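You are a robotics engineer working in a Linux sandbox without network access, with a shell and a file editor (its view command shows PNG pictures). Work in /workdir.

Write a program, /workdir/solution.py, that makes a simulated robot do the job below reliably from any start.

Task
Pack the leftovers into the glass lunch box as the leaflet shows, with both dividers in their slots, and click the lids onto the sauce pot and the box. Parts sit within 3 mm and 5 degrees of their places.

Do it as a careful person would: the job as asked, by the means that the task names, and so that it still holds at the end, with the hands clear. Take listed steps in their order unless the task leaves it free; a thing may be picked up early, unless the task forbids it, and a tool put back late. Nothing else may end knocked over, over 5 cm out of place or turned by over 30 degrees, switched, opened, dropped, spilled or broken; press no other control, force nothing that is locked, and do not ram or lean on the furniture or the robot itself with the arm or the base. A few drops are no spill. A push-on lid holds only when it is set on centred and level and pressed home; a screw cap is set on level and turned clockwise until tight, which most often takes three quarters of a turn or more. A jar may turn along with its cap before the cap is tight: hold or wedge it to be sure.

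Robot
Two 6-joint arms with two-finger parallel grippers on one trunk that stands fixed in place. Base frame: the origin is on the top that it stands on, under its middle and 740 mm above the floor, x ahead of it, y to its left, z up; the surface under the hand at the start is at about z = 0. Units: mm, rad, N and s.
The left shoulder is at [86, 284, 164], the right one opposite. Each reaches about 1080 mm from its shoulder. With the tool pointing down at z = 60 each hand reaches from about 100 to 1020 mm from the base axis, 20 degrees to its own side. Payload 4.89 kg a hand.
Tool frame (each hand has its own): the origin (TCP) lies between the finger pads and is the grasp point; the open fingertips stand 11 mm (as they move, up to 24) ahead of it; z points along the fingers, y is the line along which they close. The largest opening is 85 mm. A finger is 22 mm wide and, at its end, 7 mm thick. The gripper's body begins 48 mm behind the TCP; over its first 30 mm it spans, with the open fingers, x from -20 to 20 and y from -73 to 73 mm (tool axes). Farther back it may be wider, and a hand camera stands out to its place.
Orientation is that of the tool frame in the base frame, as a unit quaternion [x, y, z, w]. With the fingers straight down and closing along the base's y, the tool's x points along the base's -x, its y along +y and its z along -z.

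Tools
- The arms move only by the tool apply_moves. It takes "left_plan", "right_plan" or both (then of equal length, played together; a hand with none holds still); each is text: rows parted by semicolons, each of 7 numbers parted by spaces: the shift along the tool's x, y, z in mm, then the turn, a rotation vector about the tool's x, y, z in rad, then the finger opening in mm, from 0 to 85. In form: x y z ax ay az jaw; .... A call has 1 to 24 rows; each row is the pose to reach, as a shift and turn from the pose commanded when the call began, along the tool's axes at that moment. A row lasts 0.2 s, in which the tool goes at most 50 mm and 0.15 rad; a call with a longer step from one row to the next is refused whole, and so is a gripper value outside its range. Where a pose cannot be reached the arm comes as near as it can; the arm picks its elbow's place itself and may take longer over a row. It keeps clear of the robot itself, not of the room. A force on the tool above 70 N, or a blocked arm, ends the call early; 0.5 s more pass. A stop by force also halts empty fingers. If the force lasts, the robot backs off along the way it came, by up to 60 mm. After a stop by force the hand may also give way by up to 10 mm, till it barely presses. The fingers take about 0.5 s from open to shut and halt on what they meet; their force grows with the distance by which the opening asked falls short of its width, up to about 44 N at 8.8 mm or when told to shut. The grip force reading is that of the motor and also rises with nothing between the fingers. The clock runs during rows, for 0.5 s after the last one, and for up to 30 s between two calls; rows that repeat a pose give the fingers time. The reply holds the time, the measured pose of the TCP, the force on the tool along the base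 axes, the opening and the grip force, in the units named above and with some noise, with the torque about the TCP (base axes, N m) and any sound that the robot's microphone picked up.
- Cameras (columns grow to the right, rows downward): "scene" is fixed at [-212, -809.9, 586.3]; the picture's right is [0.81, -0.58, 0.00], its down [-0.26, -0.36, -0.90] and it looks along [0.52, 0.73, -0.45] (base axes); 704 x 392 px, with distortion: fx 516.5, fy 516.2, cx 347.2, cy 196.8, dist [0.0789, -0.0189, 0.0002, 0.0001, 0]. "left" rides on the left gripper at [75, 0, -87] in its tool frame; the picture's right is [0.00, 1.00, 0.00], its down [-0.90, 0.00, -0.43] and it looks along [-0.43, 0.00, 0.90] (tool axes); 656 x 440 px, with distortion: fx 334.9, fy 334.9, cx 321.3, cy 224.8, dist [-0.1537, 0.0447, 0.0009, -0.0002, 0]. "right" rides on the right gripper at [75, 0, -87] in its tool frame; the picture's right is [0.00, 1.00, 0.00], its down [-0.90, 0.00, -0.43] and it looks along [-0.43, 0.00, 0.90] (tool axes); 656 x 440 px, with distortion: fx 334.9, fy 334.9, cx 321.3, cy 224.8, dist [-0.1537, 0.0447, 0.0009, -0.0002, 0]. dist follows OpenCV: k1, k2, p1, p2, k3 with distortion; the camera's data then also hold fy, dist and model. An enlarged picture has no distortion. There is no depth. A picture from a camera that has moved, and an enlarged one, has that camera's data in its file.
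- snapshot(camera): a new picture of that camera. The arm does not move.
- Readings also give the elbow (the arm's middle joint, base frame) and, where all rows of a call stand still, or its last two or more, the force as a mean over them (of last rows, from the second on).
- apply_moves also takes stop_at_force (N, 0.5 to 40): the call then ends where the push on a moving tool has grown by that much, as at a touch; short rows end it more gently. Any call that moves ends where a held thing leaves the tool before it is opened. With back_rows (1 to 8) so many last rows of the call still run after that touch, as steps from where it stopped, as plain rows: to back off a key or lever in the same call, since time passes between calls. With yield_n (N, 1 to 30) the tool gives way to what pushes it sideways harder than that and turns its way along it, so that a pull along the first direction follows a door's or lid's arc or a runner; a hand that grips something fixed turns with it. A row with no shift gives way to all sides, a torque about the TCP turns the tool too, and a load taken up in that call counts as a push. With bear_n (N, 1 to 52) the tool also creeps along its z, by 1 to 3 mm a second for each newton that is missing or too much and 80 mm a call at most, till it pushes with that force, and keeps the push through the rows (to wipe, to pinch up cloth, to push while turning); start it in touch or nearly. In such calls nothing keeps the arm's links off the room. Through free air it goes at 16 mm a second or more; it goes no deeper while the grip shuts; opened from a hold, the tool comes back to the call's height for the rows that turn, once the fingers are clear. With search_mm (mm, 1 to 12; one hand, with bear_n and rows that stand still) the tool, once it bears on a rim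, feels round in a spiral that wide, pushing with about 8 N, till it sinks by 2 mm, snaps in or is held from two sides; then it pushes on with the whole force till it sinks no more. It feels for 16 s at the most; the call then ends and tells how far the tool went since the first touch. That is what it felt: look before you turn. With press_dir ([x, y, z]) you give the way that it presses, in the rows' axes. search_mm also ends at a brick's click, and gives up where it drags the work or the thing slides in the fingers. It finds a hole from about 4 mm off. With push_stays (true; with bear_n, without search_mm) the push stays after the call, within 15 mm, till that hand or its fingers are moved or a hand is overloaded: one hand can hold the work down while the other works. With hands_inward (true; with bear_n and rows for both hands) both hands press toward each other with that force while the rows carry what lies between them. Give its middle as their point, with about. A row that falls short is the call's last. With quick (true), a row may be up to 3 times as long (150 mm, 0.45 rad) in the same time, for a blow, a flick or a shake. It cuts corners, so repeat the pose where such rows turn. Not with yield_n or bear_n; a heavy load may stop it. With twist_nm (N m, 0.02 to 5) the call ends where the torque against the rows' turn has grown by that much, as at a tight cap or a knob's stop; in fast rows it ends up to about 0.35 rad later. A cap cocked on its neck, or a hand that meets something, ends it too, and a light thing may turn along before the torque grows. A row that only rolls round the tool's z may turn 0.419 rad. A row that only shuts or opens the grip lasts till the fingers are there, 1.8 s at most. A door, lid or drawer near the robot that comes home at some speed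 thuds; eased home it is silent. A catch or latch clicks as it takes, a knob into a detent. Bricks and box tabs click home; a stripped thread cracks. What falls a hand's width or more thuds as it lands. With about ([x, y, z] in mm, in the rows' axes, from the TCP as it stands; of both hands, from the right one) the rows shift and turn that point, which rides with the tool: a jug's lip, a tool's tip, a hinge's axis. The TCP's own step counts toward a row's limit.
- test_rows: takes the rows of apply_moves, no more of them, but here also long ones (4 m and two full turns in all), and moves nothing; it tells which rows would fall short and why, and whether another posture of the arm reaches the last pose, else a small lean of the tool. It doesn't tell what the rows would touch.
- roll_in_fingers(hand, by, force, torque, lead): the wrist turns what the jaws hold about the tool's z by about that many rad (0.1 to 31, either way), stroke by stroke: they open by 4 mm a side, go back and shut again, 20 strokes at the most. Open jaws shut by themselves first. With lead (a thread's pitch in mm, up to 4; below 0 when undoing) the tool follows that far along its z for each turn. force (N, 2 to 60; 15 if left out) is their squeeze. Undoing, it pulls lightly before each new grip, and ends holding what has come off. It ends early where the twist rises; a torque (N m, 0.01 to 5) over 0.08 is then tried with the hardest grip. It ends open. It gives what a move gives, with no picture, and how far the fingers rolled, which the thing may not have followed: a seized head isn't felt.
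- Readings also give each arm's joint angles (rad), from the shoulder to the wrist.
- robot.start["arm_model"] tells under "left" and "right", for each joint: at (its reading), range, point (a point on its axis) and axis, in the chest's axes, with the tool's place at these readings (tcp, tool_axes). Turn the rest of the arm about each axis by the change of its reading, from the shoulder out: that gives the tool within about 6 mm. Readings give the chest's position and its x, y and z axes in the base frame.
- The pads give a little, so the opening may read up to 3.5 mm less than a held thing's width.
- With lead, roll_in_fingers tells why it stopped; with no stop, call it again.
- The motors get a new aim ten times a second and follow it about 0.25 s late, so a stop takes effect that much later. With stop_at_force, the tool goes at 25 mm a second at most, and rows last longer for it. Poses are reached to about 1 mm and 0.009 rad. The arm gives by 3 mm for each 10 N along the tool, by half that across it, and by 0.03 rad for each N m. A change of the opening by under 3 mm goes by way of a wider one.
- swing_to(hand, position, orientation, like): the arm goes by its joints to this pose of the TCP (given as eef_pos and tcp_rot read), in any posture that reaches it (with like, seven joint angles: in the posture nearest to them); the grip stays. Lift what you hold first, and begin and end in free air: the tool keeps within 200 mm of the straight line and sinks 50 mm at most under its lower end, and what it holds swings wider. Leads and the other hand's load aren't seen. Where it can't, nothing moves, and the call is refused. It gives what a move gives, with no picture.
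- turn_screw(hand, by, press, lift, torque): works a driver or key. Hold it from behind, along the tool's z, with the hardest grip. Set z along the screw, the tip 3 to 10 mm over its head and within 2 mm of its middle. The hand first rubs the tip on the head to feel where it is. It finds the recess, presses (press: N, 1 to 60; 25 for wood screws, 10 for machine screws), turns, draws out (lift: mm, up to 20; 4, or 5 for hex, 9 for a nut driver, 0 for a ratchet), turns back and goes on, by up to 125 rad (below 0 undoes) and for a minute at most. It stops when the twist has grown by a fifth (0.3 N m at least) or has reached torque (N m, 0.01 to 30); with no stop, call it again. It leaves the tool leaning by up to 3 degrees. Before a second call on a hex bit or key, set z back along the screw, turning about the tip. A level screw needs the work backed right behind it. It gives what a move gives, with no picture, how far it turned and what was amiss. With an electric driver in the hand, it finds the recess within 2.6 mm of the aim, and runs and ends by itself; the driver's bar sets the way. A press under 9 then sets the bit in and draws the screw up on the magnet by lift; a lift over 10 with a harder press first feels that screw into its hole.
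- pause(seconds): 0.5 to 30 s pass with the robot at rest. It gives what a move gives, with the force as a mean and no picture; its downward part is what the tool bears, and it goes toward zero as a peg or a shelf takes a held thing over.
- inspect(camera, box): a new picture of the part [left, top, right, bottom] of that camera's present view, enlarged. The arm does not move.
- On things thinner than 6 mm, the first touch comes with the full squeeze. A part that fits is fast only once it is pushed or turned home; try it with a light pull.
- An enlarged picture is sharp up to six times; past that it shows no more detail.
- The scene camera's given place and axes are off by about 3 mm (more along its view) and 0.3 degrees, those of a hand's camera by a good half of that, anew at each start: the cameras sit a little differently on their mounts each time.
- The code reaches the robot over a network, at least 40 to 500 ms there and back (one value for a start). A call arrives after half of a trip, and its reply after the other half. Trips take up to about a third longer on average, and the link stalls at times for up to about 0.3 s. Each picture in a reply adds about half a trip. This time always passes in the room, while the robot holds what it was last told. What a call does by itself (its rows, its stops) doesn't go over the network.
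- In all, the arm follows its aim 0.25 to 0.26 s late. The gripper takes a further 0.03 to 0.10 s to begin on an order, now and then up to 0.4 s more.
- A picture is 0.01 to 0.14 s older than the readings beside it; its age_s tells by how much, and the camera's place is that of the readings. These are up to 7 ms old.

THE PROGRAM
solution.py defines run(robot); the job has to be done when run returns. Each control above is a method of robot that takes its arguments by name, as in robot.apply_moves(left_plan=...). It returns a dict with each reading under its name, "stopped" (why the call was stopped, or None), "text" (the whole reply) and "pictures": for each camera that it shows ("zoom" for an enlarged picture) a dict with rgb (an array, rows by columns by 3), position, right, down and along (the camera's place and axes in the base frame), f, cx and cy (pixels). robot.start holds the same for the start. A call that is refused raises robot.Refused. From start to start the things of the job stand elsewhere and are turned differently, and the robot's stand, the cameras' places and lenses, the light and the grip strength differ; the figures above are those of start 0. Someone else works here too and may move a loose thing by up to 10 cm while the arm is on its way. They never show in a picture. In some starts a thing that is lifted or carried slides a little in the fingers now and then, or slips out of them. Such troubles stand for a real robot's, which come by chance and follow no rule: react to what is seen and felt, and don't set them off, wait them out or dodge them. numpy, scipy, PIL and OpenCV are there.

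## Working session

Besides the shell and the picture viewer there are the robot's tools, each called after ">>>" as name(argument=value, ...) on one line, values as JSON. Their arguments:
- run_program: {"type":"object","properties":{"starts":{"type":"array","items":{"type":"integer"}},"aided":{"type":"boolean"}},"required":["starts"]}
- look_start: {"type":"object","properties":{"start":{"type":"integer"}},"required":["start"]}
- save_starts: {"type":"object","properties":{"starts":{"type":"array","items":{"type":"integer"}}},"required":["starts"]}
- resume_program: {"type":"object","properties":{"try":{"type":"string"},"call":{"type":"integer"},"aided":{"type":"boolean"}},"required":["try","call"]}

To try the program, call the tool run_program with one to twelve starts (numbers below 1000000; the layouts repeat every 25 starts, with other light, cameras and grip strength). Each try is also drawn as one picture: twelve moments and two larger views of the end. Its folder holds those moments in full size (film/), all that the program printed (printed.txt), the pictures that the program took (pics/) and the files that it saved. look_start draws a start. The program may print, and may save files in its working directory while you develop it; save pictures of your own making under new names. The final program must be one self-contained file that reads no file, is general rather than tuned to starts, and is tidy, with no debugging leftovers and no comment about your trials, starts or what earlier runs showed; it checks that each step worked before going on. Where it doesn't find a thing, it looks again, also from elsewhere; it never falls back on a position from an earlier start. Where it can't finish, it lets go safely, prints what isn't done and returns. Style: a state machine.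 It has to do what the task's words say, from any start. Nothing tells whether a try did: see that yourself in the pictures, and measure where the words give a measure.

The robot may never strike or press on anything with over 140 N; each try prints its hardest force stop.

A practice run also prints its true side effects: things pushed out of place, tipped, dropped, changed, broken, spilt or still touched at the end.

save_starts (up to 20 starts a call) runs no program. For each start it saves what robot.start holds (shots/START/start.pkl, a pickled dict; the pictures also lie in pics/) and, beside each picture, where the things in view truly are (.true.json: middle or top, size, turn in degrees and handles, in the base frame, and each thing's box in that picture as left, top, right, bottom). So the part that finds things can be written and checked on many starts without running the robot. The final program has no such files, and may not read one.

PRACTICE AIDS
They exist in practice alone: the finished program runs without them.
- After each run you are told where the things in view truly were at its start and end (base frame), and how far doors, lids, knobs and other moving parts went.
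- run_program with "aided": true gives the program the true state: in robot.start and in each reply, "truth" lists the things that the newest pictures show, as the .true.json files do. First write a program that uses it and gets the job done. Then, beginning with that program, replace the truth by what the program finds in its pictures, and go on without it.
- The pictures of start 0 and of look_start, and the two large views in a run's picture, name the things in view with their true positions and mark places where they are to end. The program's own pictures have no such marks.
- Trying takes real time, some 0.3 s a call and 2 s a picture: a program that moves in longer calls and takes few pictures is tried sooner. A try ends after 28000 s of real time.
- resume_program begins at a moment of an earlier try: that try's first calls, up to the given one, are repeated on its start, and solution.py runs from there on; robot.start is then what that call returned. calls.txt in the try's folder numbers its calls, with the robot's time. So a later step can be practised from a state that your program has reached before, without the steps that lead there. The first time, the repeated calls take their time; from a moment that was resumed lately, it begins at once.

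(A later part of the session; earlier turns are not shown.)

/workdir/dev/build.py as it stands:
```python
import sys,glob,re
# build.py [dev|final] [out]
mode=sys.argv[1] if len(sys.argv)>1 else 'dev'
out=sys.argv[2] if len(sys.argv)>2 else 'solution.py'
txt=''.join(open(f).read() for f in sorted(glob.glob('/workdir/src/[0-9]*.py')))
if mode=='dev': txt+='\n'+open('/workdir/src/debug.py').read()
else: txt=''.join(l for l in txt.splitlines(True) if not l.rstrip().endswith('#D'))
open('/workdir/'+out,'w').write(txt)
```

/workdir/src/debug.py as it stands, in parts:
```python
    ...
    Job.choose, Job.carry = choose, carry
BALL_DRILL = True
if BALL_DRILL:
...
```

```bash
cd /workdir; cat src/5_job.py
```

```text
# ---------------------------------------------------------------------------------------------- the state machine

SURVEY_POSTS = [(340, 300, 0.5), (400, 80, 0.5), (400, 80, 0), (400, 300, 0)]
FURTHER_POSTS = [(300, 140, 0.75), (520, 300, 0.3)]
SURVEY_HEIGHT, HEAVIEST_LOAD = 430, 3.2
MOST_STEPS, MOST_SETBACKS, MOST_CORRECTIONS, MOST_REGRIPS = 200, 10, 9, 4


class State(enum.Enum):
    SURVEY = enum.auto()
    CALIBRATE = enum.auto()
    CHOOSE = enum.auto()
    STUDY = enum.auto()
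    PICK = enum.auto()
    SET_ASIDE = enum.auto()
    HAND_OVER = enum.auto()
    CARRY = enum.auto()
    SET_IN = enum.auto()
    CLICK = enum.auto()
    CHECK = enum.auto()
    NUDGE = enum.auto()
    ADJUST = enum.auto()
    REVIEW = enum.auto()
    RECOVER = enum.auto()
    FINISH = enum.auto()
    END = enum.auto()


class Job:
    """Each state is the method of its name, which returns the next state. Trouble leads to RECOVER."""

    def __init__(self, robot):
        self.robot, self.rig, self.scene = robot, Rig(robot), Scene()
        self.arm = self.rig.arms[0]
        self.part = self.origin = self.landing = self.lost_at = None
        self.overview, self.calibrated, self.reviewed = [], False, False
        self.setbacks, self.tries_with_grip, self.dice = [], 0, np.random.default_rng(0)
        DBG['job'] = self  #D

    def run(self):
        state, steps = State.SURVEY, itertools.count()
        while state is not State.END:
            if len(self.setbacks) > MOST_SETBACKS or next(steps) > MOST_STEPS:
                state = State.FINISH
            log('STATE', state.name, self.part and self.part.kind.name, self.rig.reading['clock'])  #D
            try:
                state = getattr(self, state.name.lower())()
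            except (Trouble, self.robot.Refused) as trouble:
                log('TROUBLE', trouble)  #D
                self.setbacks.append((self.part, str(trouble)))
                state = State.RECOVER

    # -- states

    def survey(self):
        """Looks over the whole table with both hands, and from further places if something is missing."""
        scene, self.overview = self.scene, []
        for arm in self.rig.arms:
            if not scene.walls:
                arm.slide(raised(arm.tool, max(0, 360 - arm.tool[2, 3])), 40)
                arm.travel(shift(400, arm.side * 300, SURVEY_HEIGHT) @ pointing_down(0), STAND, 85)
        for posts in (SURVEY_POSTS, FURTHER_POSTS):
            for arm in (self.arm, self.arm.other):
                for x, y, pitch in posts:
                    arm.travel(shift(x, arm.side * y, SURVEY_HEIGHT) @ pointing_down(0, pitch), scene.obstacles(), 85)
                    self.overview.append(arm.look())
                if not self.calibrated and posts is SURVEY_POSTS:
                    arm.eye.balance(self.overview[-len(posts):])
            scene.survey(self.overview)
            missing = [thing for thing in (scene.leaflet, scene.box, *scene.parts) if thing.pose is None]
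            if scene.box.pose is not None:
                for arm in self.rig.arms:
                    arm.post = watch_post(scene, arm)
            if not missing:
                return State.CHOOSE if self.calibrated else State.CALIBRATE
        if self.lost_at is not None and [thing.kind for thing in missing] == [self.part.kind]:
            missing[0].pose, self.part.pose = self.part.pose, None
            return State.STUDY
        self.suspect_fall(missing[0].kind)
        raise Trouble(f"the {missing[0].kind.name} is not to be seen")

    def calibrate(self):
        """Looks at the box from several sides with each hand to learn how the cameras sit."""
        scene, views = self.scene, []
        for arm in self.rig.arms:
            views += self.look_round(arm, viewpoints(arm, scene.box.pose, 250, scene.obstacles(), 20 * DEG), 3)
        solids = scene.solids(scene.box)
        scene.box.pose = calibrate([arm.eye for arm in self.rig.arms], scene.box.pose, views + self.overview, solids)
        log('  eyes', [(untwist(a.eye.offset) * [1, 1, 1, 1e3, 1e3, 1e3]).round(1) for a in self.rig.arms])  #D
        for view in views:
            pose, agreement = refine(BOX, scene.box.pose, [view], (5, 5, 0, 0, 0, 0.1), solids, reach=5)
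            if not agreement or agreement < AGREEMENT or apart(pose, scene.box.pose) > 1.5:
                raise Trouble("the views of the box disagree")
        scene.survey(self.overview)
        self.calibrated = True
        return State.CHOOSE

    def choose(self):
        """Takes up the leaflet's next step."""
        self.part = next((part for part in self.scene.parts if not part.packed), None)
        if self.part is None:
            return State.FINISH
        if self.part is self.scene.box_lid and not self.reviewed:
            return State.REVIEW
        if self.part.kind is MEATBALL or self.part.kind is DIVIDER and self.setbacks:
            self.choose_among_alike()
        if self.part.fallen:
            return State.STUDY
        return State.PICK if self.part.seat is None else State.CHECK

    def study(self):
        """Looks at a fallen part from all sides, or round the spot where it was lost, to see how it lies."""
        part, scene = self.part, self.scene
        spot, distance, reach = (level(self.lost_at, 20), 330, 300) if part.pose is None else (part.pose, 240, 70)
        spot = frame(spot[:3, 3])
        for farther, angle in ((0, 33), (70, 42), (160, 42)):
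            arm, posts = max(((arm, viewpoints(arm, spot, distance + farther, scene.obstacles(), angle * DEG))
                              for arm in self.rig.arms), key=lambda choice: len(choice[1]))
            if len(posts) > 5:
                break
        views = self.look_round(arm, posts, 5)
        if not scene.examine(part, views, spot, reach):
            raise Trouble(f"it is not clear how the {part.kind.name} lies")
        if apart(part.pose, spot) > 70 or reach > 70:
            return State.STUDY
        return State.PICK if part.seat is None else State.CHECK

    def pick(self):
        """Grips the part, looking again on the way down in case it has been moved."""
        part, scene = self.part, self.scene
        grasp = self.plan_grasp()
        arm, hold = grasp.arm, grasp.hold
        log('  grasp', arm.name, 'cost %.0f/%.0f' % (grasp.cost, hold.cost), 'open', hold.opening, 'tilt %.0f' % (180 - tilt(hold.tool) / DEG))  #D
        part.pose = planned = part.pose @ grasp.twin
        self.work_with(arm)
        hover, off_edge = backed(part.pose @ hold.tool, HOVER), 60 * (part.kind is DIVIDER)
        arm.travel(self.beside(hover, (0, off_edge, 0), (0, -off_edge, 0)), scene.obstacles(), hold.opening)
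        self.sight(part, 5)
        if apart(part.pose, planned) > 6:
            return State.PICK
        planned, close = part.pose, backed(part.pose @ hold.tool, 60 if scene.stands_on(scene.box, part.pose) else 38)
        arm.slide(close)
        self.sight(part, 1.5)
        if apart(part.pose, planned) > 3:
            return State.PICK
        arm.settle(part.pose @ inverse(planned) @ close)
        if arm.feel(part.pose @ hold.tool) and apart(arm.tool, part.pose @ hold.tool) > 3:
            raise Trouble(f"the fingers met something beside the {part.kind.name}")
        arm.settle(part.pose @ hold.tool, 0.8)
        if part.kind is DIVIDER and hold.width > 10 and arm.feel(raised(arm.tool, -7), 0.7, 2):
            arm.slide(raised(arm.tool, fingertip(hold.width) - fingertip(hold.opening) + 0.6))
        self.grip(arm, part, hold.width, 7 if part.kind in (MEATBALL, CORNBREAD) else 9.5)
        self.origin, part.seat, part.fallen = part.pose, None, False
        self.lift(arm)
        return State.CARRY

    def carry(self):
        """Brings the part over its place and measures there how it is held and where the box is."""
        arm, part, scene = self.arm, self.part, self.scene
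        self.landing, cost = landing(scene, arm, part, arm.grip, arm.width)
        if not np.isfinite(cost):
            return State.SET_ASIDE
        arm.travel(self.over_landing(CARRY_HEIGHT), scene.obstacles(part))
        close = arm.look()
        if part is not scene.box_lid and scene.track(scene.box, [close], (1, 1, 0, 0, 0, 0.01), 6) is False:
            raise Trouble("the box is not where it was")
        if not arm.holding():
            raise Trouble(f"the {part.kind.name} is no longer in the fingers")
        if part.kind is not MEATBALL and self.measure_grip([close, self.side_view()]) > 3:
            return State.CARRY
        self.landing, cost = landing(scene, arm, part, arm.grip, arm.width)
        log('  landing', (self.landing[:3, 3] - part.place[:3, 3]).round(1), round(heading(self.landing[:3, 0]) / DEG), round(tilt(self.landing) / DEG), round(cost, 1))  #D
        if not np.isfinite(cost):
            return State.SET_ASIDE
        if length(untwist(inverse(arm.tool) @ self.over_landing(CARRY_HEIGHT))[3:]) > 0.3:
            arm.travel(self.over_landing(CARRY_HEIGHT), scene.obstacles(part))
        arm.settle(self.over_landing(BOX_RIM + 5))
        return State.SET_IN

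    def set_in(self):
        """Lowers the part into its place by feel."""
        arm, part = self.arm, self.part
        goal = self.scene.box.pose @ self.landing @ inverse(arm.grip)
        lid, guided = part.kind in (POT_LID, BOX_LID), part.kind in (DIVIDER, BOX_LID)
        if part.kind is DIVIDER:
            self.thread_divider()
            goal = raised(arm.tool, goal[2, 3] - arm.tool[2, 3])
        near = raised(goal, 6 if lid else 3)
        if not arm.feel(near, force=9 if guided else 4):
            if not guided:
                arm.settle(near)
            if part.kind is MEATBALL:
                arm.feel(raised(goal, part.place[2, 3] - self.landing[2, 3] - 1.5), 0.7, 2)
            else:
                arm.feel(raised(goal, -8), 1, 10 if part.kind is DIVIDER else 3)
                if arm.tool[2, 3] < goal[2, 3] - 4.2:
                    raise Trouble(f"the {part.kind.name} found nothing to rest on")
        log('  touch at', (arm.tool[:3, 3] - goal[:3, 3]).round(1))  #D
        if arm.tool[2, 3] > goal[2, 3] + (7.5 if part.kind in (MEATBALL, BOX_LID) else 4.5):
            raise Trouble(f"the {part.kind.name} met something on its way in")
        if lid:
            return State.CLICK
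        self.release(arm)
        return State.CHECK

    def click(self):
        """Presses a lid home: with the fingers that hold it, and if that fails, with their tips."""
        arm, part = self.arm, self.part
        force, travel = (20, 9) if part.kind is POT_LID else (36, 24)
        self.rig.sounds = ""
        arm.feel(raised(arm.tool, -travel), 1.2, force)
        self.ease_off(arm)
        self.release(arm)
        part.pose = self.scene.box.pose @ self.landing
        if "snap" not in self.rig.sounds:
            top = raised(part.pose, part.kind.rest + fingertip(0)) @ pointing_down(0)
            arm.slide(raised(top, 12), jaw=0)
            arm.settle(raised(top, 12))
            arm.feel(raised(top, -14), 1.5, force + 4)
            arm.slide(raised(top, 50))
        part.clicked = "snap" in self.rig.sounds
        return State.CHECK

    def check(self):
        """Looks at how the part sits, and decides whether to correct that."""
        part = self.part
        self.inspect([part])
        distance, angle = part.error()
        loose = part.kind in (POT_LID, BOX_LID) and not part.clicked
        allowed = 2.6 if part.kind is DIVIDER else 1.75 + 0.1 * part.corrections
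        fair = not loose and distance < allowed and angle < 4 * DEG
        part.fallen, part.corrections = False, part.corrections + 1
        if part.corrections <= MOST_CORRECTIONS:
            if distance > 1.5 and self.engage_arm_for(push):
                return State.NUDGE
            if not fair and not loose and self.engage_arm_for(adjustment):
                return State.ADJUST
            if not fair and not part.clicked and grasps(self.scene, self.rig.arms, part, np.zeros):
                return State.PICK
            if not fair and part.kind is MEATBALL:
                return State.REVIEW
        part.packed = not loose and distance < 6 and angle < 8 * DEG
        return State.CHOOSE if part.packed else State.FINISH

    def nudge(self):
        """Pushes a meatball toward its place, where the fingers have no room to hold it."""
        arm, (opening, entry, start, end, clear) = self.arm, push(self.scene, self.arm, self.part)
        if opening: log('  NOTE off wall', (self.part.seat - self.part.place)[:2, 3].round(1))  #D
        self.reach_in(entry, opening)
        if apart(entry, start):
            arm.feel(start, 1, 2)
        arm.feel(end, 1.5, 8)
        log('  pushed to', (inverse(end) @ arm.tool)[:3, 3].round(1))  #D
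        arm.send(np.concatenate([straight(arm.tool, clear, 2), [clear], straight(clear, raised(clear, 55), 15)]))
        self.part.pose = frame((end - start)[:3, 3] - 3 * unit((end - start)[:3, 3])) @ self.part.pose
        return State.CHECK

    def adjust(self):
        """Takes the part lightly where it sits and shifts it within its bay."""
        arm, (hold, start, end) = self.arm, adjustment(self.scene, self.arm, self.part)
        log('  NOTE adjust', hold.opening, hold.cost, (inverse(self.scene.box.pose) @ start)[:3, 3].round(1), round(heading((inverse(self.scene.box.pose) @ start)[:3, 0]) / DEG))  #D
        self.reach_in(start, hold.opening)
        self.grip(arm, self.part, hold.width, 5.5)
        arm.feel(raised(end, 0.5), 2, 8)
        arm.settle(raised(end, 0.5))
        self.release(arm)
        return State.CHECK

    def review(self):
        """Checks once more what is packed: before the lid hides it, and when it may be in another part's way."""
        scene = self.scene
        self.reviewed = self.part is scene.box_lid
        for group in (scene.meatballs, [scene.cornbread, scene.pot_lid if scene.pot_lid.clicked else scene.pot]):
            packed = [part for part in group if part.packed]
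            if packed:
                self.inspect(packed)
            for part in packed:
                distance, angle = part.error()
                part.packed = distance < 2.5 and angle < 4 * DEG
        return State.CHOOSE

    def set_aside(self):
        """Stands the part on a clear spot, from where it can be picked up better."""
        self.part.regrips += 1
        if self.part.regrips > MOST_REGRIPS:
            return State.FINISH
        spot = free_spot(self.scene, self.arm)
        if spot is None:
            return State.HAND_OVER
        self.put_down(self.arm, spot)
        return State.REVIEW if self.part.regrips > 1 else State.PICK

    def hand_over(self):
        """Passes the part to the other hand, which takes it so that it can hold it upright."""
        giver, taker, part, scene = self.arm, self.arm.other, self.part, self.scene
        for pose, grasp in meetings(scene, giver)[:8]:
            tool = pose @ inverse(giver.grip)
            if giver.route(tool, scene.obstacles(part) + taker.solids()) and giver.can_reach(tool[None]):
                break
        else:
            return State.FINISH
        log('  NOTE meet', pose[:3, 3], round(grasp.cost), grasp.hold.cost, round(180 - tilt(tool) / DEG))  #D
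        giver.grip = giver.grip @ grasp.twin
        giver.travel(tool, scene.obstacles(part))
        taker.travel(backed(part.pose @ grasp.hold.tool, HOVER), scene.obstacles(), grasp.hold.opening)
        self.measure_grip([giver.look(), taker.look()])
        goal = part.pose @ grasp.hold.tool
        taker.slide(backed(goal, 40))
        try:
            if taker.feel(goal) and apart(taker.tool, goal) > 4:
                raise Trouble(f"the {taker.name} hand did not get to the {part.kind.name}")
            self.grip(taker, part, grasp.hold.width, 9.5)
        except Trouble:
            taker.slide(backed(goal, HOVER))
            raise
        giver.load = self.origin = None
        giver.set_jaw(min(giver.width + 14, 85))
        giver.slide(backed(giver.tool, HOVER))
        self.work_with(taker)
        return State.CARRY

    def recover(self):
        """Backs away from the trouble, and starts the step again from what is then seen and felt."""
        for arm in self.rig.arms:
            if arm.load and not arm.holding():
                self.suspect_fall(arm.load.kind)
                self.lost_at, arm.load.pose, arm.load = arm.load.pose, None, None
            if arm.tool[2, 3] < 120:
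                arm.slide(raised(arm.tool, 130 - arm.tool[2, 3]), 12)
        if not self.arm.load:
            return State.SURVEY
        self.work_with(self.arm)
        self.scene.locate(self.scene.box, [arm.look() for arm in self.rig.arms])
        self.tries_with_grip += 1
        return State.SET_ASIDE if self.tries_with_grip > 1 and self.part.kind is not DIVIDER else State.CARRY

    def finish(self):
        """Lets go, takes the hands away and says what is not done."""
        for arm in self.rig.arms:
            try:
                if arm.load:
                    self.let_go(arm)
                if self.calibrated:
                    self.park(arm)
            except (Trouble, self.robot.Refused) as trouble:
                print(f"The {arm.name} hand could not be taken away: {trouble}")
        undone = [part.kind.name for part in self.scene.parts if not part.packed]
        if undone:
            print("Not done:", ", ".join(undone) + ".", *(f"Last trouble: {why}." for _, why in self.setbacks[-1:]))
        for part in self.scene.parts:
            if part.packed and part.error()[0] > 3:
                print(f"Not done well: a {part.kind.name} sits {part.error()[0]:.1f} mm from its place.")
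        print('setbacks', len(self.setbacks))  #D
        return State.END

    # -- steps that several states share

    def park(self, arm):
        if not arm.watching:
            arm.travel(arm.post, self.scene.obstacles(arm.other.load), 85)
            arm.watching = True

    def work_with(self, arm):
        self.arm = arm
        self.park(arm.other)

    def engage_arm_for(self, correction):
        """Goes on with an arm that can make the correction. Returns whether there is one."""
        for arm in (self.arm, self.arm.other):
            if correction(self.scene, arm, self.part):
                self.work_with(arm)
                return True
        return False

    def suspect_fall(self, kind):
        for part in self.scene.parts:
            part.fallen |= part.kind is kind and not part.packed

    def look_round(self, arm, tools, count):
        """Pictures from so many of the viewpoints, spread as evenly as they allow."""
        if len(tools) < 3:
            raise Trouble("there is no room to look round")
        self.work_with(arm)
        rolls, views = arm.posture(tools)[0][:, 5], []
        for share in (np.arange(count) + 0.5) / count:
            arm.travel(tools[np.argsort(rolls)[int(share * len(tools))]], self.scene.obstacles(), 85)
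            views.append(arm.look())
        return views

    def choose_among_alike(self):
        """Takes first one that is in the box, else the hardest to get at, since the last needs the best grip."""
        scene, part = self.scene, self.part
        alike = [each for each in scene.parts if each.kind is part.kind and not each.packed]

        def urgency(each):
            if scene.stands_on(scene.box, each.pose):
                return 1000 - apart(each.pose, scene.box.pose @ part.place)
            return next((grasp.cost for grasp in grasps(scene, self.rig.arms, each, np.zeros, False)), 0)

        best = max(alike, key=urgency)
        part.pose, part.seat, best.pose, best.seat = best.pose, best.seat, part.pose, part.seat
        for other in alike[1:]:
            mirrored = np.allclose(other.place[1, 3], -part.place[1, 3])
            nearer = apart(part.pose, scene.box.pose @ other.place) < apart(part.pose, scene.box.pose @ part.place)
            if mirrored and nearer and scene.stands_on(scene.box, part.pose):
                part.place, other.place = other.place, part.place

    def beside(self, tool, *offsets):
        """The tool pose at the first of the offsets at which the arm is clear, or else as it is."""
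        tools = tool @ frame(offsets)
        clear = self.arm.free_room(tools, self.scene.obstacles() + self.arm.other.solids()) > 20
        return tools[clear.argmax()] if clear.any() else tool

    def reach_in(self, tool, jaw):
        arm = self.arm
        arm.travel(raised(tool, 55), self.scene.obstacles(), jaw)
        arm.set_jaw(jaw)
        arm.settle(raised(tool, 55))
        if arm.feel(tool) and apart(arm.tool, tool) > 2.5:
            raise Trouble(f"the fingers met something beside the {self.part.kind.name}")
        arm.settle(tool)

    def plan_grasp(self):
        part = self.part
        failures = sum(failed is part for failed, _ in self.setbacks)
        for grasp in grasps(self.scene, self.rig.arms, part, lambda count: self.dice.uniform(0, 12 * failures, count)):
            tool = part.pose @ grasp.twin @ grasp.hold.tool
            self.work_with(grasp.arm)
            if grasp.arm.can_reach(np.stack([backed(tool, HOVER), tool, raised(tool, CARRY_HEIGHT)])):
                return grasp
        raise Trouble(f"no hand can get at the {part.kind.name}")

    def sight(self, part, spread):
        """Measures where the part is with the working hand's camera, from a second place if the first won't do."""
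        arm = self.arm
        seen = self.scene.track(part, [arm.look()], np.multiply(spread, (1, 1, 0, 0, 0, 0.02)))
        if seen is False or seen is None and not part.fallen:
            arm.slide(self.beside(backed(arm.tool, 25), (-35, 0, 0), (0, 30, 0), (0, -30, 0), (20, 0, 0)))
            if not self.scene.track(part, [arm.look()], reach=14):
                raise Trouble(f"the {part.kind.name} is not where it was")

    def grip(self, arm, part, width, squeeze):
        arm.set_jaw(max(0, width - squeeze))
        arm.width = width
        if not arm.holding():
            arm.set_jaw(min(arm.gap + 8, 85))
            raise Trouble(f"the fingers missed the {part.kind.name}")
        arm.load, arm.grip = part, inverse(arm.tool) @ part.pose
        arm.grip[1, 3] = self.tries_with_grip = 0

    def side_view(self):
        """The idle hand's picture of the box and the part, trued up by the box, whose place is known better."""
        box = self.scene.box
        view = self.arm.other.look(np.concatenate([mapped(each.pose, each.kind.hulls[0]) for each in (box, self.part)]))
        seen, agreement = refine(BOX, box.pose, [view], (5, 5, 0, 0, 0, 0), self.scene.solids(box))
        if agreement is not None and (agreement < AGREEMENT or apart(seen, box.pose) > 7):
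            raise Trouble("the box is not where it was")
        view.mount = box.pose @ inverse(seen) @ view.mount
        return view

    def measure_grip(self, views):
        """Sees how the part sits in the fingers, from the holding hand's view and the other's, which is less exact.

        Returns how far it has slid.
        """
        arm, part = self.arm, self.part
        doubt = (0.6, 0.5, 0.8, 0.004, 0.007, 0.004 * (not part.kind.is_round))
        views[1].slack, axes, fits = 0.8, arm.tool[:3, :3], []
        tips = arm.tool @ shift(z=fingertip(arm.gap) - 5)
        for (axis, swing), slide in itertools.product(zip("yyyxx", (0, 0.15, -0.15, 0.2, -0.2)), (0, 8, 16)):
            guess = tips @ turn(axis, swing) @ inverse(tips) @ raised(part.pose, -slide)
            fits.append(refine(part.kind, guess, views, np.multiply(doubt, 5 if fits else 1), self.scene.solids(part),
                               axes))
            if (fits[-1][1] or 0) > 0.88:
                break
        pose, agreement = max(fits, key=lambda fit: (fit[1] or 0) + 0.06 * (fit is fits[0]))
        log_fit('held', part.kind, pose, agreement)  #D
        log_fit('prior', part.kind, part.pose, agreement)  #D
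        if not agreement or agreement < AGREEMENT:
            raise Trouble(f"the {part.kind.name} is not seen in the fingers")
        slid = length(mapped(pose - part.pose, part.kind.hulls[0])).max()
        if slid > 3: log('  SLID', (untwist(inverse(arm.tool) @ pose @ inverse(arm.grip) @ frame(arm.grip[:3, 3])) - [*arm.grip[:3, 3], 0, 0, 0]).round(3))  #D
        part.pose, arm.grip = pose, inverse(arm.tool) @ pose
        return slid

    def thread_divider(self):
        """Gets the divider's ends in past the rim, which leaves them a millimetre each."""
        arm, start = self.arm, self.arm.tool
        for offset in (0, 1.2, -1.2, 0.4, -0.4, 2.2, -2.2, 0, 3.4, -3.4):
            above = frame(offset * self.scene.box.pose[:3, 1]) @ start
            arm.settle(above)
            if not arm.feel(raised(above, -12), 2):
                return
            log('  RIM', offset)  #D
        raise Trouble("the divider does not go in past the rim")

    def over_landing(self, height):
        """The tool pose that holds the part over its landing, with its underside at that height."""
        pose = self.scene.box.pose @ self.landing
        return raised(pose, height + self.part.kind.rest - pose[2, 3]) @ inverse(self.arm.grip)

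    def lift(self, arm):
        """Lifts the load to the carrying height, first drawing it away from an arm's foot if it is that close."""
        part = arm.load
        for each in self.rig.arms:
            outline = np.concatenate([solid.skin(12) for solid in part.solids()])
            nearest = min((outline - each.base) * (1, 1, 0), key=length)
            if length(nearest) < FOOT_RADIUS + 8:
                arm.slide(raised(arm.tool, 5))
                arm.slide(frame(unit(nearest) * (FOOT_RADIUS + 10) - nearest) @ arm.tool, 8)
        arm.slide(raised(arm.tool, 25), 8)
        if arm.force[2] < -HEAVIEST_LOAD:
            arm.feel(raised(arm.tool, -25), 3, 8)
            self.release(arm)
            raise Trouble(f"something came along with the {part.kind.name}")
        arm.slide(raised(arm.tool, max(0, CARRY_HEIGHT - part.kind.underside(part.pose))))

    @staticmethod
    def ease_off(arm):
        """Lets the arm's spring relax, so that the fingers don't jump as they open."""
        if arm.force[2] > 6:
            arm.slide(raised(arm.tool, 0.3 * (arm.force[2] - 3)), 3)

    def release(self, arm):
        part, arm.load = arm.load, None
        self.ease_off(arm)
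        arm.set_jaw(max(arm.gap + 3.2, 36.5) if part.kind is MEATBALL else min(arm.width + 8, 85))
        part.seat = inverse(self.scene.box.pose) @ part.pose
        arm.slide(raised(arm.tool, 50), 10)

    def put_down(self, arm, pose):
        part, tool = arm.load, pose @ inverse(arm.grip)
        arm.travel(raised(tool, CARRY_HEIGHT), self.scene.obstacles(part))
        if not arm.feel(raised(tool, 6)):
            arm.feel(raised(tool, -10), 1, 3)
        self.release(arm)
        part.pose, part.seat = pose, None

    def let_go(self, arm):
        """Sets the load down where it came from, or failing that, on what is below it."""
        with contextlib.suppress(Trouble):
            if self.origin is not None:
                self.put_down(arm, self.origin)
        if arm.load:
            arm.feel(raised(arm.tool, -3 - arm.load.kind.underside(arm.load.pose)), 3, 3)
            self.release(arm)

    def inspect(self, parts):
        """Looks down into the box and measures how the parts sit in it."""
        arm, scene = self.arm, self.scene
        target = frame(np.mean([part.pose[:3, 3] for part in parts], 0), scene.box.pose[:3, :3])
        whole = scene.box_lid in parts
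        tools = viewpoints(arm, target, 240 if whole else 205, scene.obstacles(), (20 if whole else 11) * DEG)
        if not len(tools):
            raise Trouble("there is no room to look into the box")
        toward_box = np.sum(tools[:, :3, 0] * (scene.box.pose[:3, 3] - target[:3, 3]), -1)
        cost = np.abs(arm.posture(tools)[0][:, 5] - arm.roll(arm.tool)) + toward_box / 60
        for tool in tools[np.argsort(cost)[::6][:3]]:
            arm.travel(tool, scene.obstacles(), 85)
            views, poses = [arm.look()], [part.pose for part in parts]
            if whole:
                found = scene.track(scene.box_lid, views, (4, 4, 3, 0.02, 0.02, 0.06), 8)
                pose = scene.box_lid.pose
                if scene.box_lid.clicked:
                    scene.put(scene.box, scene.way_round(level(pose, BOX.rest)))
                scene.box_lid.pose = pose
            else:
                found = scene.track(scene.box, views, (2, 2, 0, 0, 0, 0.03))
                for part, pose in zip(parts, poses):
                    part.pose = level(pose, (scene.box.pose @ part.place)[2, 3])
                    found = found and scene.track(part, views, (4, 4, 0, 0, 0, 0.06), 8)
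            for part in parts:
                part.seat = inverse(scene.box.pose) @ part.pose
                if part.kind is DIVIDER:
                    part.seat[1, 3] = np.clip(part.seat[1, 3], -1, 1)
                log_seat(part, scene.box)  #D
            if found:
                return
        for part in parts:
            part.packed, part.fallen = False, True
        raise Trouble(f"the {parts[0].kind.name} is not seen in its place")


def run(robot):
    robot = Spy(robot)  #D
    Job(robot).run()
```

```bash
cd /workdir; sed -i 's/^BALL_DRILL = True/BALL_DRILL = False/' src/debug.py; python3 dev/build.py dev; cat src/1_geometry.py
```

```text
"""Packs the leftovers into the glass lunch box as the leaflet shows, and clicks both lids on.

Lengths are in mm, angles in rad, forces in N. A pose is a 4 x 4 matrix, in the base frame unless said otherwise.
"""
import collections
import contextlib
import enum
import functools
import itertools
import re

import cv2
import numpy as np
from scipy import ndimage
from scipy.optimize import least_squares
from scipy.spatial import ConvexHull
from scipy.spatial.transform import Rotation

DEG = np.pi / 180


class Trouble(Exception):
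    """A step did not go as planned."""


# ---------------------------------------------------------------------------------------------- frames

def frame(position=(0, 0, 0), axes=np.eye(3)):
    position, axes = np.asarray(position, float), np.asarray(axes, float)
    pose = np.zeros(np.broadcast_shapes(position.shape[:-1], axes.shape[:-2]) + (4, 4))
    pose[..., :3, :3], pose[..., :3, 3], pose[..., 3, 3] = axes, position, 1
    return pose


def shift(x=0, y=0, z=0):
    return frame((x, y, z))


def turn(axis, angle):
    return frame(axes=Rotation.from_euler(axis, angle).as_matrix())


def twist(change):
    """The pose made of a shift and a rotation vector."""
    return frame(change[..., :3], Rotation.from_rotvec(change[..., 3:]).as_matrix())


def untwist(pose):
    return np.concatenate([pose[..., :3, 3], Rotation.from_matrix(pose[..., :3, :3]).as_rotvec()], -1)


def inverse(pose):
    return np.linalg.inv(pose)


def mapped(pose, points):
    """Points carried by one pose or by each of a stack of poses."""
    return np.asarray(points, float) @ np.swapaxes(pose[..., :3, :3], -1, -2) + pose[..., None, :3, 3]


def displaced(pose, change, axes=np.eye(3)):
    """The pose shifted, and turned about its own origin, along the given axes."""
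    spin = Rotation.from_rotvec(change[..., 3:] @ axes.T).as_matrix()
    return frame(pose[..., :3, 3] + change[..., :3] @ axes.T, spin @ pose[..., :3, :3])


def length(vectors):
    return np.sqrt(np.sum(np.square(vectors), axis=-1))


def unit(vectors):
    return vectors / np.maximum(length(vectors), 1e-9)[..., None]


def apart(first, second):
    return length(first[..., :3, 3] - second[..., :3, 3])


def heading(vector):
    return np.arctan2(vector[..., 1], vector[..., 0])


def tilt(pose):
    return np.arccos(np.clip(pose[2, 2], -1, 1))


def level(pose, height):
    """The pose set upright at the given height."""
    return shift(*pose[:2, 3], height) @ turn("z", heading(pose[:3, 1]) - 90 * DEG)


def pointing_down(yaw, pitch=0):
    """Tool axes: at yaw 0 the camera is on the robot's side of the hand; pitch leans the fingers toward it."""
    return turn("z", yaw) @ turn("y", np.pi + pitch)


class Solid:
    """A block with rounded upright edges, given by its pose and half sizes."""

    def __init__(self, pose, half, rounding=0):
        self.pose, self.half, self.rounding = pose, np.asarray(half, float), rounding

    @classmethod
    def spanning(cls, x, y, z, rounding=0):
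        ends = np.array([x, y, z], float)
        return cls(frame(ends.mean(1)), np.ptp(ends, axis=1) / 2, rounding)

    @classmethod
    def bar(cls, start, end, half_x, half_y, rounding=0):
        start, end = np.asarray(start, float), np.asarray(end, float)
        along = unit(end - start)
        across = unit(np.cross(along, (1, 1e-3, 0)))
        axes = np.column_stack([np.cross(across, along), across, along])
        return cls(frame((start + end) / 2, axes), (half_x, half_y, length(end - start) / 2), rounding)

    def carried(self, pose):
        return type(self)(pose @ self.pose, self.half, self.rounding)

    def local(self, points):
        return (points - self.pose[:3, 3]) @ self.pose[:3, :3]

    def distance(self, points):
        """Signed distance of the points from the surface."""
        beyond = np.abs(self.local(points)) - self.half
        flat = beyond[..., :2] + self.rounding
        side = length(np.maximum(flat, 0)) + np.minimum(flat.max(-1), 0) - self.rounding
        end = beyond[..., 2]
        return np.hypot(np.maximum(side, 0), np.maximum(end, 0)) + np.minimum(np.maximum(side, end), 0)

    def hides(self, eye, points, margin):
        """Whether the block lies between the eye and each point."""
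        start = self.local(eye)
        way = self.local(points) - start + 1e-9
        first, second = (-self.half - margin - start) / way, (self.half + margin - start) / way
        enter, leave = np.minimum(first, second).max(-1), np.maximum(first, second).min(-1)
        return (enter < leave) & (enter < 1) & (enter > 0)

    def skin(self, spacing, edges_only=False):
        """Points on the surface."""
        ticks = [np.linspace(-half, half, int(np.ceil(2 * half / spacing)) + 1) for half in self.half]
        points = np.array(list(itertools.product(*ticks)))
        points = points[np.isclose(np.abs(points), self.half).sum(1) > edges_only]
        core = np.clip(points[:, :2], self.rounding - self.half[:2], self.half[:2] - self.rounding)
        out = points[:, :2] - core
        points[:, :2] = core + unit(out) * np.minimum(length(out), self.rounding)[:, None]
        return mapped(self.pose, points)


class Sphere(Solid):
    """A ball whose radius is the rounding."""

    def distance(self, points):
        return length(points - self.pose[:3, 3]) - self.rounding

    def hides(self, eye, points, margin):
        share = np.clip((points - eye) @ (self.pose[:3, 3] - eye) / length(points - eye) ** 2, 0, 1)
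        return self.distance(eye + share[:, None] * (points - eye)) < margin + 1


# ---------------------------------------------------------------------------------------------- things

class Colour(enum.IntEnum):
    PLAIN, OTHER, GLASS, TEAL, RED, YELLOW, BROWN, WOOD = range(8)


def rings(*levels):
    """Corner points of level rounded rectangles, each given as half length, half width, corner radius, height."""
    points = []
    for half_x, half_y, radius, z in levels:
        for quarter, signs in enumerate([(1, 1), (-1, 1), (-1, -1), (1, -1)]):
            middle = np.multiply(signs, (half_x - radius, half_y - radius))
            for angle in (quarter + np.linspace(0, 1, 9 if radius > 5 else 4)) * np.pi / 2:
                points.append([*(middle + radius * np.array([np.cos(angle), np.sin(angle)])), z])
    return np.array(points)[np.unique(np.round(points, 3), axis=0, return_index=True)[1]]


def discs(*levels):
    return rings(*[(radius, radius, radius, z) for radius, z in levels])


def slab(half_x, half_y, radius, heights, bevels):
    """Corner points of a block with rounded edges; heights and bevels are those of its bottom and top."""
    steps = [(bevel * (1 - np.cos(angle)), height + way * bevel * (1 - np.sin(angle)))
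             for height, bevel, way in zip(heights, bevels, (1, -1)) for angle in np.linspace(0, np.pi / 2, 4)]
    return rings(*[(half_x - inset, half_y - inset, radius - inset, z) for inset, z in steps])


class Kind:
    """Looks and bulk of a sort of thing, in a frame at its middle.

    hulls are its coloured convex parts, seen only through the window if it has one; solids are what it fills;
    rest is the height of its middle over what it stands on; twins are the turns that leave it unchanged, and
    a round kind is also unchanged by any turn about its z axis.
    """

    def __init__(self, name, colour, hulls, solids, rest, twins=(), is_round=False, window=None):
        self.name, self.colour, self.hulls, self.solids, self.rest = name, colour, hulls, solids, rest
        self.is_round, self.window = is_round, window
        self.twins = turn("z", np.arange(0, 360, 10) * DEG) if is_round else np.stack([np.eye(4), *twins])
        self.radius = max(length(solid.skin(50)[:, :2]).max() for solid in solids)

    def underside(self, pose):
        return min(solid.carried(pose).skin(12)[:, 2].min() for solid in self.solids)

    def in_sight(self, poses, eye):
        """For each pose, which of the patches the window lets an eye see."""
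        if self.window is None:
            return True
        points = self.patches[0]
        rays = mapped(inverse(poses), [eye]) - points
        crossings = points + rays * (self.window[0, 2] - points[:, 2:]) / np.maximum(rays[..., 2:], 1e-6)
        return length(crossings[..., :2]) < self.window[:, 0].max()

    def patches(self):
        """Evenly spread points on the coloured surface, and their normals scaled by the area they stand for."""
        shells = [ConvexHull(hull) for hull in self.hulls]
        corners = np.concatenate([shell.points[shell.simplices] for shell in shells])
        normals = np.concatenate([shell.equations[:, :3] for shell in shells])
        areas = length(np.cross(corners[:, 1] - corners[:, 0], corners[:, 2] - corners[:, 0])) / 2
        dice = np.random.default_rng(0)
        faces = dice.choice(len(areas), 4000, p=areas / areas.sum())
        points = np.einsum("nk,nkd->nd", dice.dirichlet(np.ones(3), len(faces)), corners[faces])
        features = np.hstack([points, normals[faces] * self.radius / 4])
        chosen, gaps, owner = [], np.full(len(faces), np.inf), np.zeros(len(faces), int)
        for index in range(160):
            chosen.append(gaps.argmax())
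            new_gaps = length(features - features[chosen[-1]])
            owner[new_gaps < gaps], gaps = index, np.minimum(gaps, new_gaps)
        middles = np.array([points[owner == index].mean(0) for index in range(len(chosen))])
        return middles, normals[faces[chosen]] * (np.bincount(owner) * areas.sum() / len(faces))[:, None]


HALF_TURNS = [turn(axis, np.pi) for axis in "zxy"]
STANCES = [np.eye(4), turn("y", 90 * DEG)]
SHEET = shift(x=-96) @ turn("y", -62 * DEG)
BOX_FLOOR, BOX_RIM, PLATE_WELL, RACK_SLOT = 6, 60, 5, 24

BOX = Kind("lunch box", Colour.GLASS, [slab(96, 64, 12, (-30, 30), (5, 1.8))],
           [Solid.spanning((-92, 92), (-60, 60), (-30, -24))]
           + [Solid.spanning((92 * s, 96 * s), (-60, 60), (-30, 30)) for s in (1, -1)]
           + [Solid.spanning((-92, 92), (60 * s, 64 * s), (-30, 30)) for s in (1, -1)],
           30, HALF_TURNS[:1])
BOX_LID = Kind("box lid", Colour.TEAL, [slab(100, 68, 15.5, (-20.5, -6.5), (3, 2.3))],
               [Solid.spanning((-100, 100), (-68, 68), (-20.5, -6.5), 15),
                Solid.spanning((-42, 42), (-7, 7), (-6.5, 20.5))], 20.5, HALF_TURNS[:1])
DIVIDER = Kind("divider", Colour.TEAL, [slab(2, 58.8, 1.2, (-24.5, 24.5), (1.2, 1.2))],
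               [Solid(np.eye(4), (2, 59, 24.5))], 24.5, HALF_TURNS)
CORNBREAD = Kind("cornbread", Colour.YELLOW, [slab(20, 38, 4, (-17, 17), (4, 4))],
                 [Solid(np.eye(4), (20, 38, 17))], 17, HALF_TURNS)
MEATBALL = Kind("meatball", Colour.BROWN,
                [discs(*[(16.5 * np.cos(a), 15.7 * np.sin(a)) for a in np.linspace(-80, 80, 9) * DEG])],
                [Sphere(np.eye(4), (16.8, 16.8, 16), 16.8)], 16, is_round=True)
POT = Kind("sauce pot", Colour.RED, [discs((20.3, 12), (20.3, 12.2))], [Solid(np.eye(4), (22, 22, 18), 22)], 18,
           is_round=True, window=discs((20.2, 18.2)))
POT_LID = Kind("pot lid", Colour.RED, [slab(25, 25, 25, (-5.5, 5.5), (0.8, 0.8))],
               [Solid(np.eye(4), (25, 25, 5.5), 25)], 5.5, is_round=True)
BLOCK = Kind("drying block", Colour.WOOD, [rings((45, 35, 2, -12), (45, 35, 2, -6), (33, 35, 2, 10))],
             [Solid.spanning((-45, 45), (-35, 35), (-12, -6))]
             + [Solid.spanning((15 * s, 33 * s), (-35, 35), (-6, 12)) for s in (1, -1)], 12, HALF_TURNS[:1])
FULL_BLOCK = Kind("drying block with both dividers", Colour.TEAL,
                  [DIVIDER.hulls[0] + (RACK_SLOT * s, 0, 18.5) for s in (1, -1)], BLOCK.solids, 12)
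PLATE = Kind("plate", Colour.PLAIN, [],
             [Solid.spanning((-90, 90), (-90, 90), (-9.5, -4.5), 90)]
             + [rim.carried(turn("z", angle)) for angle in np.arange(0, 360, 18) * DEG
                for rim in (Solid(shift(100.5), (4.5, 16, 9.5)),
                            Solid(shift(92, 0, 0.5) @ turn("y", -45 * DEG), (10, 15, 3.5)))], 9.5)
LEAFLET = Kind("leaflet", Colour.TEAL,
               [mapped(SHEET @ shift(up, left), rings((high, wide, 4, 0), (high, wide, 4, 0.2)))
                for up, left, high, wide in [(50, 135, 22, 32), (59, 0, 29, 44), (48, -136, 35, 50)]],
               [Solid(SHEET @ shift(150, 0, -2), (152, 212, 3)),
                Solid.bar((45, 0, 265), (96, 0, 0), 3, 212)], 0)


class Thing:
    """One thing on the table, with its pose as last seen, or None. If it has fallen it may lie any way up."""

    def __init__(self, kind):
        self.kind, self.pose = kind, None
        self.fallen = False

    def solids(self):
        return [] if self.pose is None else [solid.carried(self.pose) for solid in self.kind.solids]


# ---------------------------------------------------------------------------------------------- the hand's shape

CAMERA = shift(75, 0, -87) @ turn("y", -0.443) @ turn("z", 90 * DEG)


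def fingertip(gap):
    """How far the fingertips stand ahead of the TCP."""
    return np.interp(gap, (15, 34, 50, 76, 85), (23.8, 22.7, 20.3, 14, 10.7))


def finger_solids(gap):
    tip, inner = fingertip(gap), gap / 2
    knee = (0, np.interp(gap, (0, 85), (55, 63)), np.interp(gap, (0, 85), (-62, -86)))
    finger = [Solid.spanning((-11, 11), (inner, inner + 7), (tip - 38, tip)),
              Solid.spanning((-7, 7), (inner + 7, inner + 13), (tip - 38, tip - 6.5)),
              Solid.spanning((-7, 7), (inner + 7, inner + 22), (tip - 45, tip - 40)),
              Solid.bar((0, inner + 24, tip - 45), knee, 13, 7),
              Solid.bar((0, inner + 8, tip - 42), (0, 13, -77), 19.5, 6)]
    return finger + [solid.carried(HALF_TURNS[0]) for solid in finger]


def hand_solids(gap):
    return finger_solids(gap) + [Solid.spanning((-38, 38), (-42, 42), (-142, -66), 25),
                                 Solid.spanning((-62, -30), (-20, 20), (-142, -95)),
                                 Solid.spanning((35, 105), (-25, 25), (-125, -80))]


@functools.lru_cache(maxsize=None)
def hand_skin(gap, fine=False):
    """Points on the hand; if fine, they lie so close along the fingers' edges that no wall fits between them."""
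    edges = [solid.skin(2, edges_only=True) for solid in finger_solids(gap) if fine]
    return np.concatenate([solid.skin(16) for solid in hand_solids(gap)] + edges)
```

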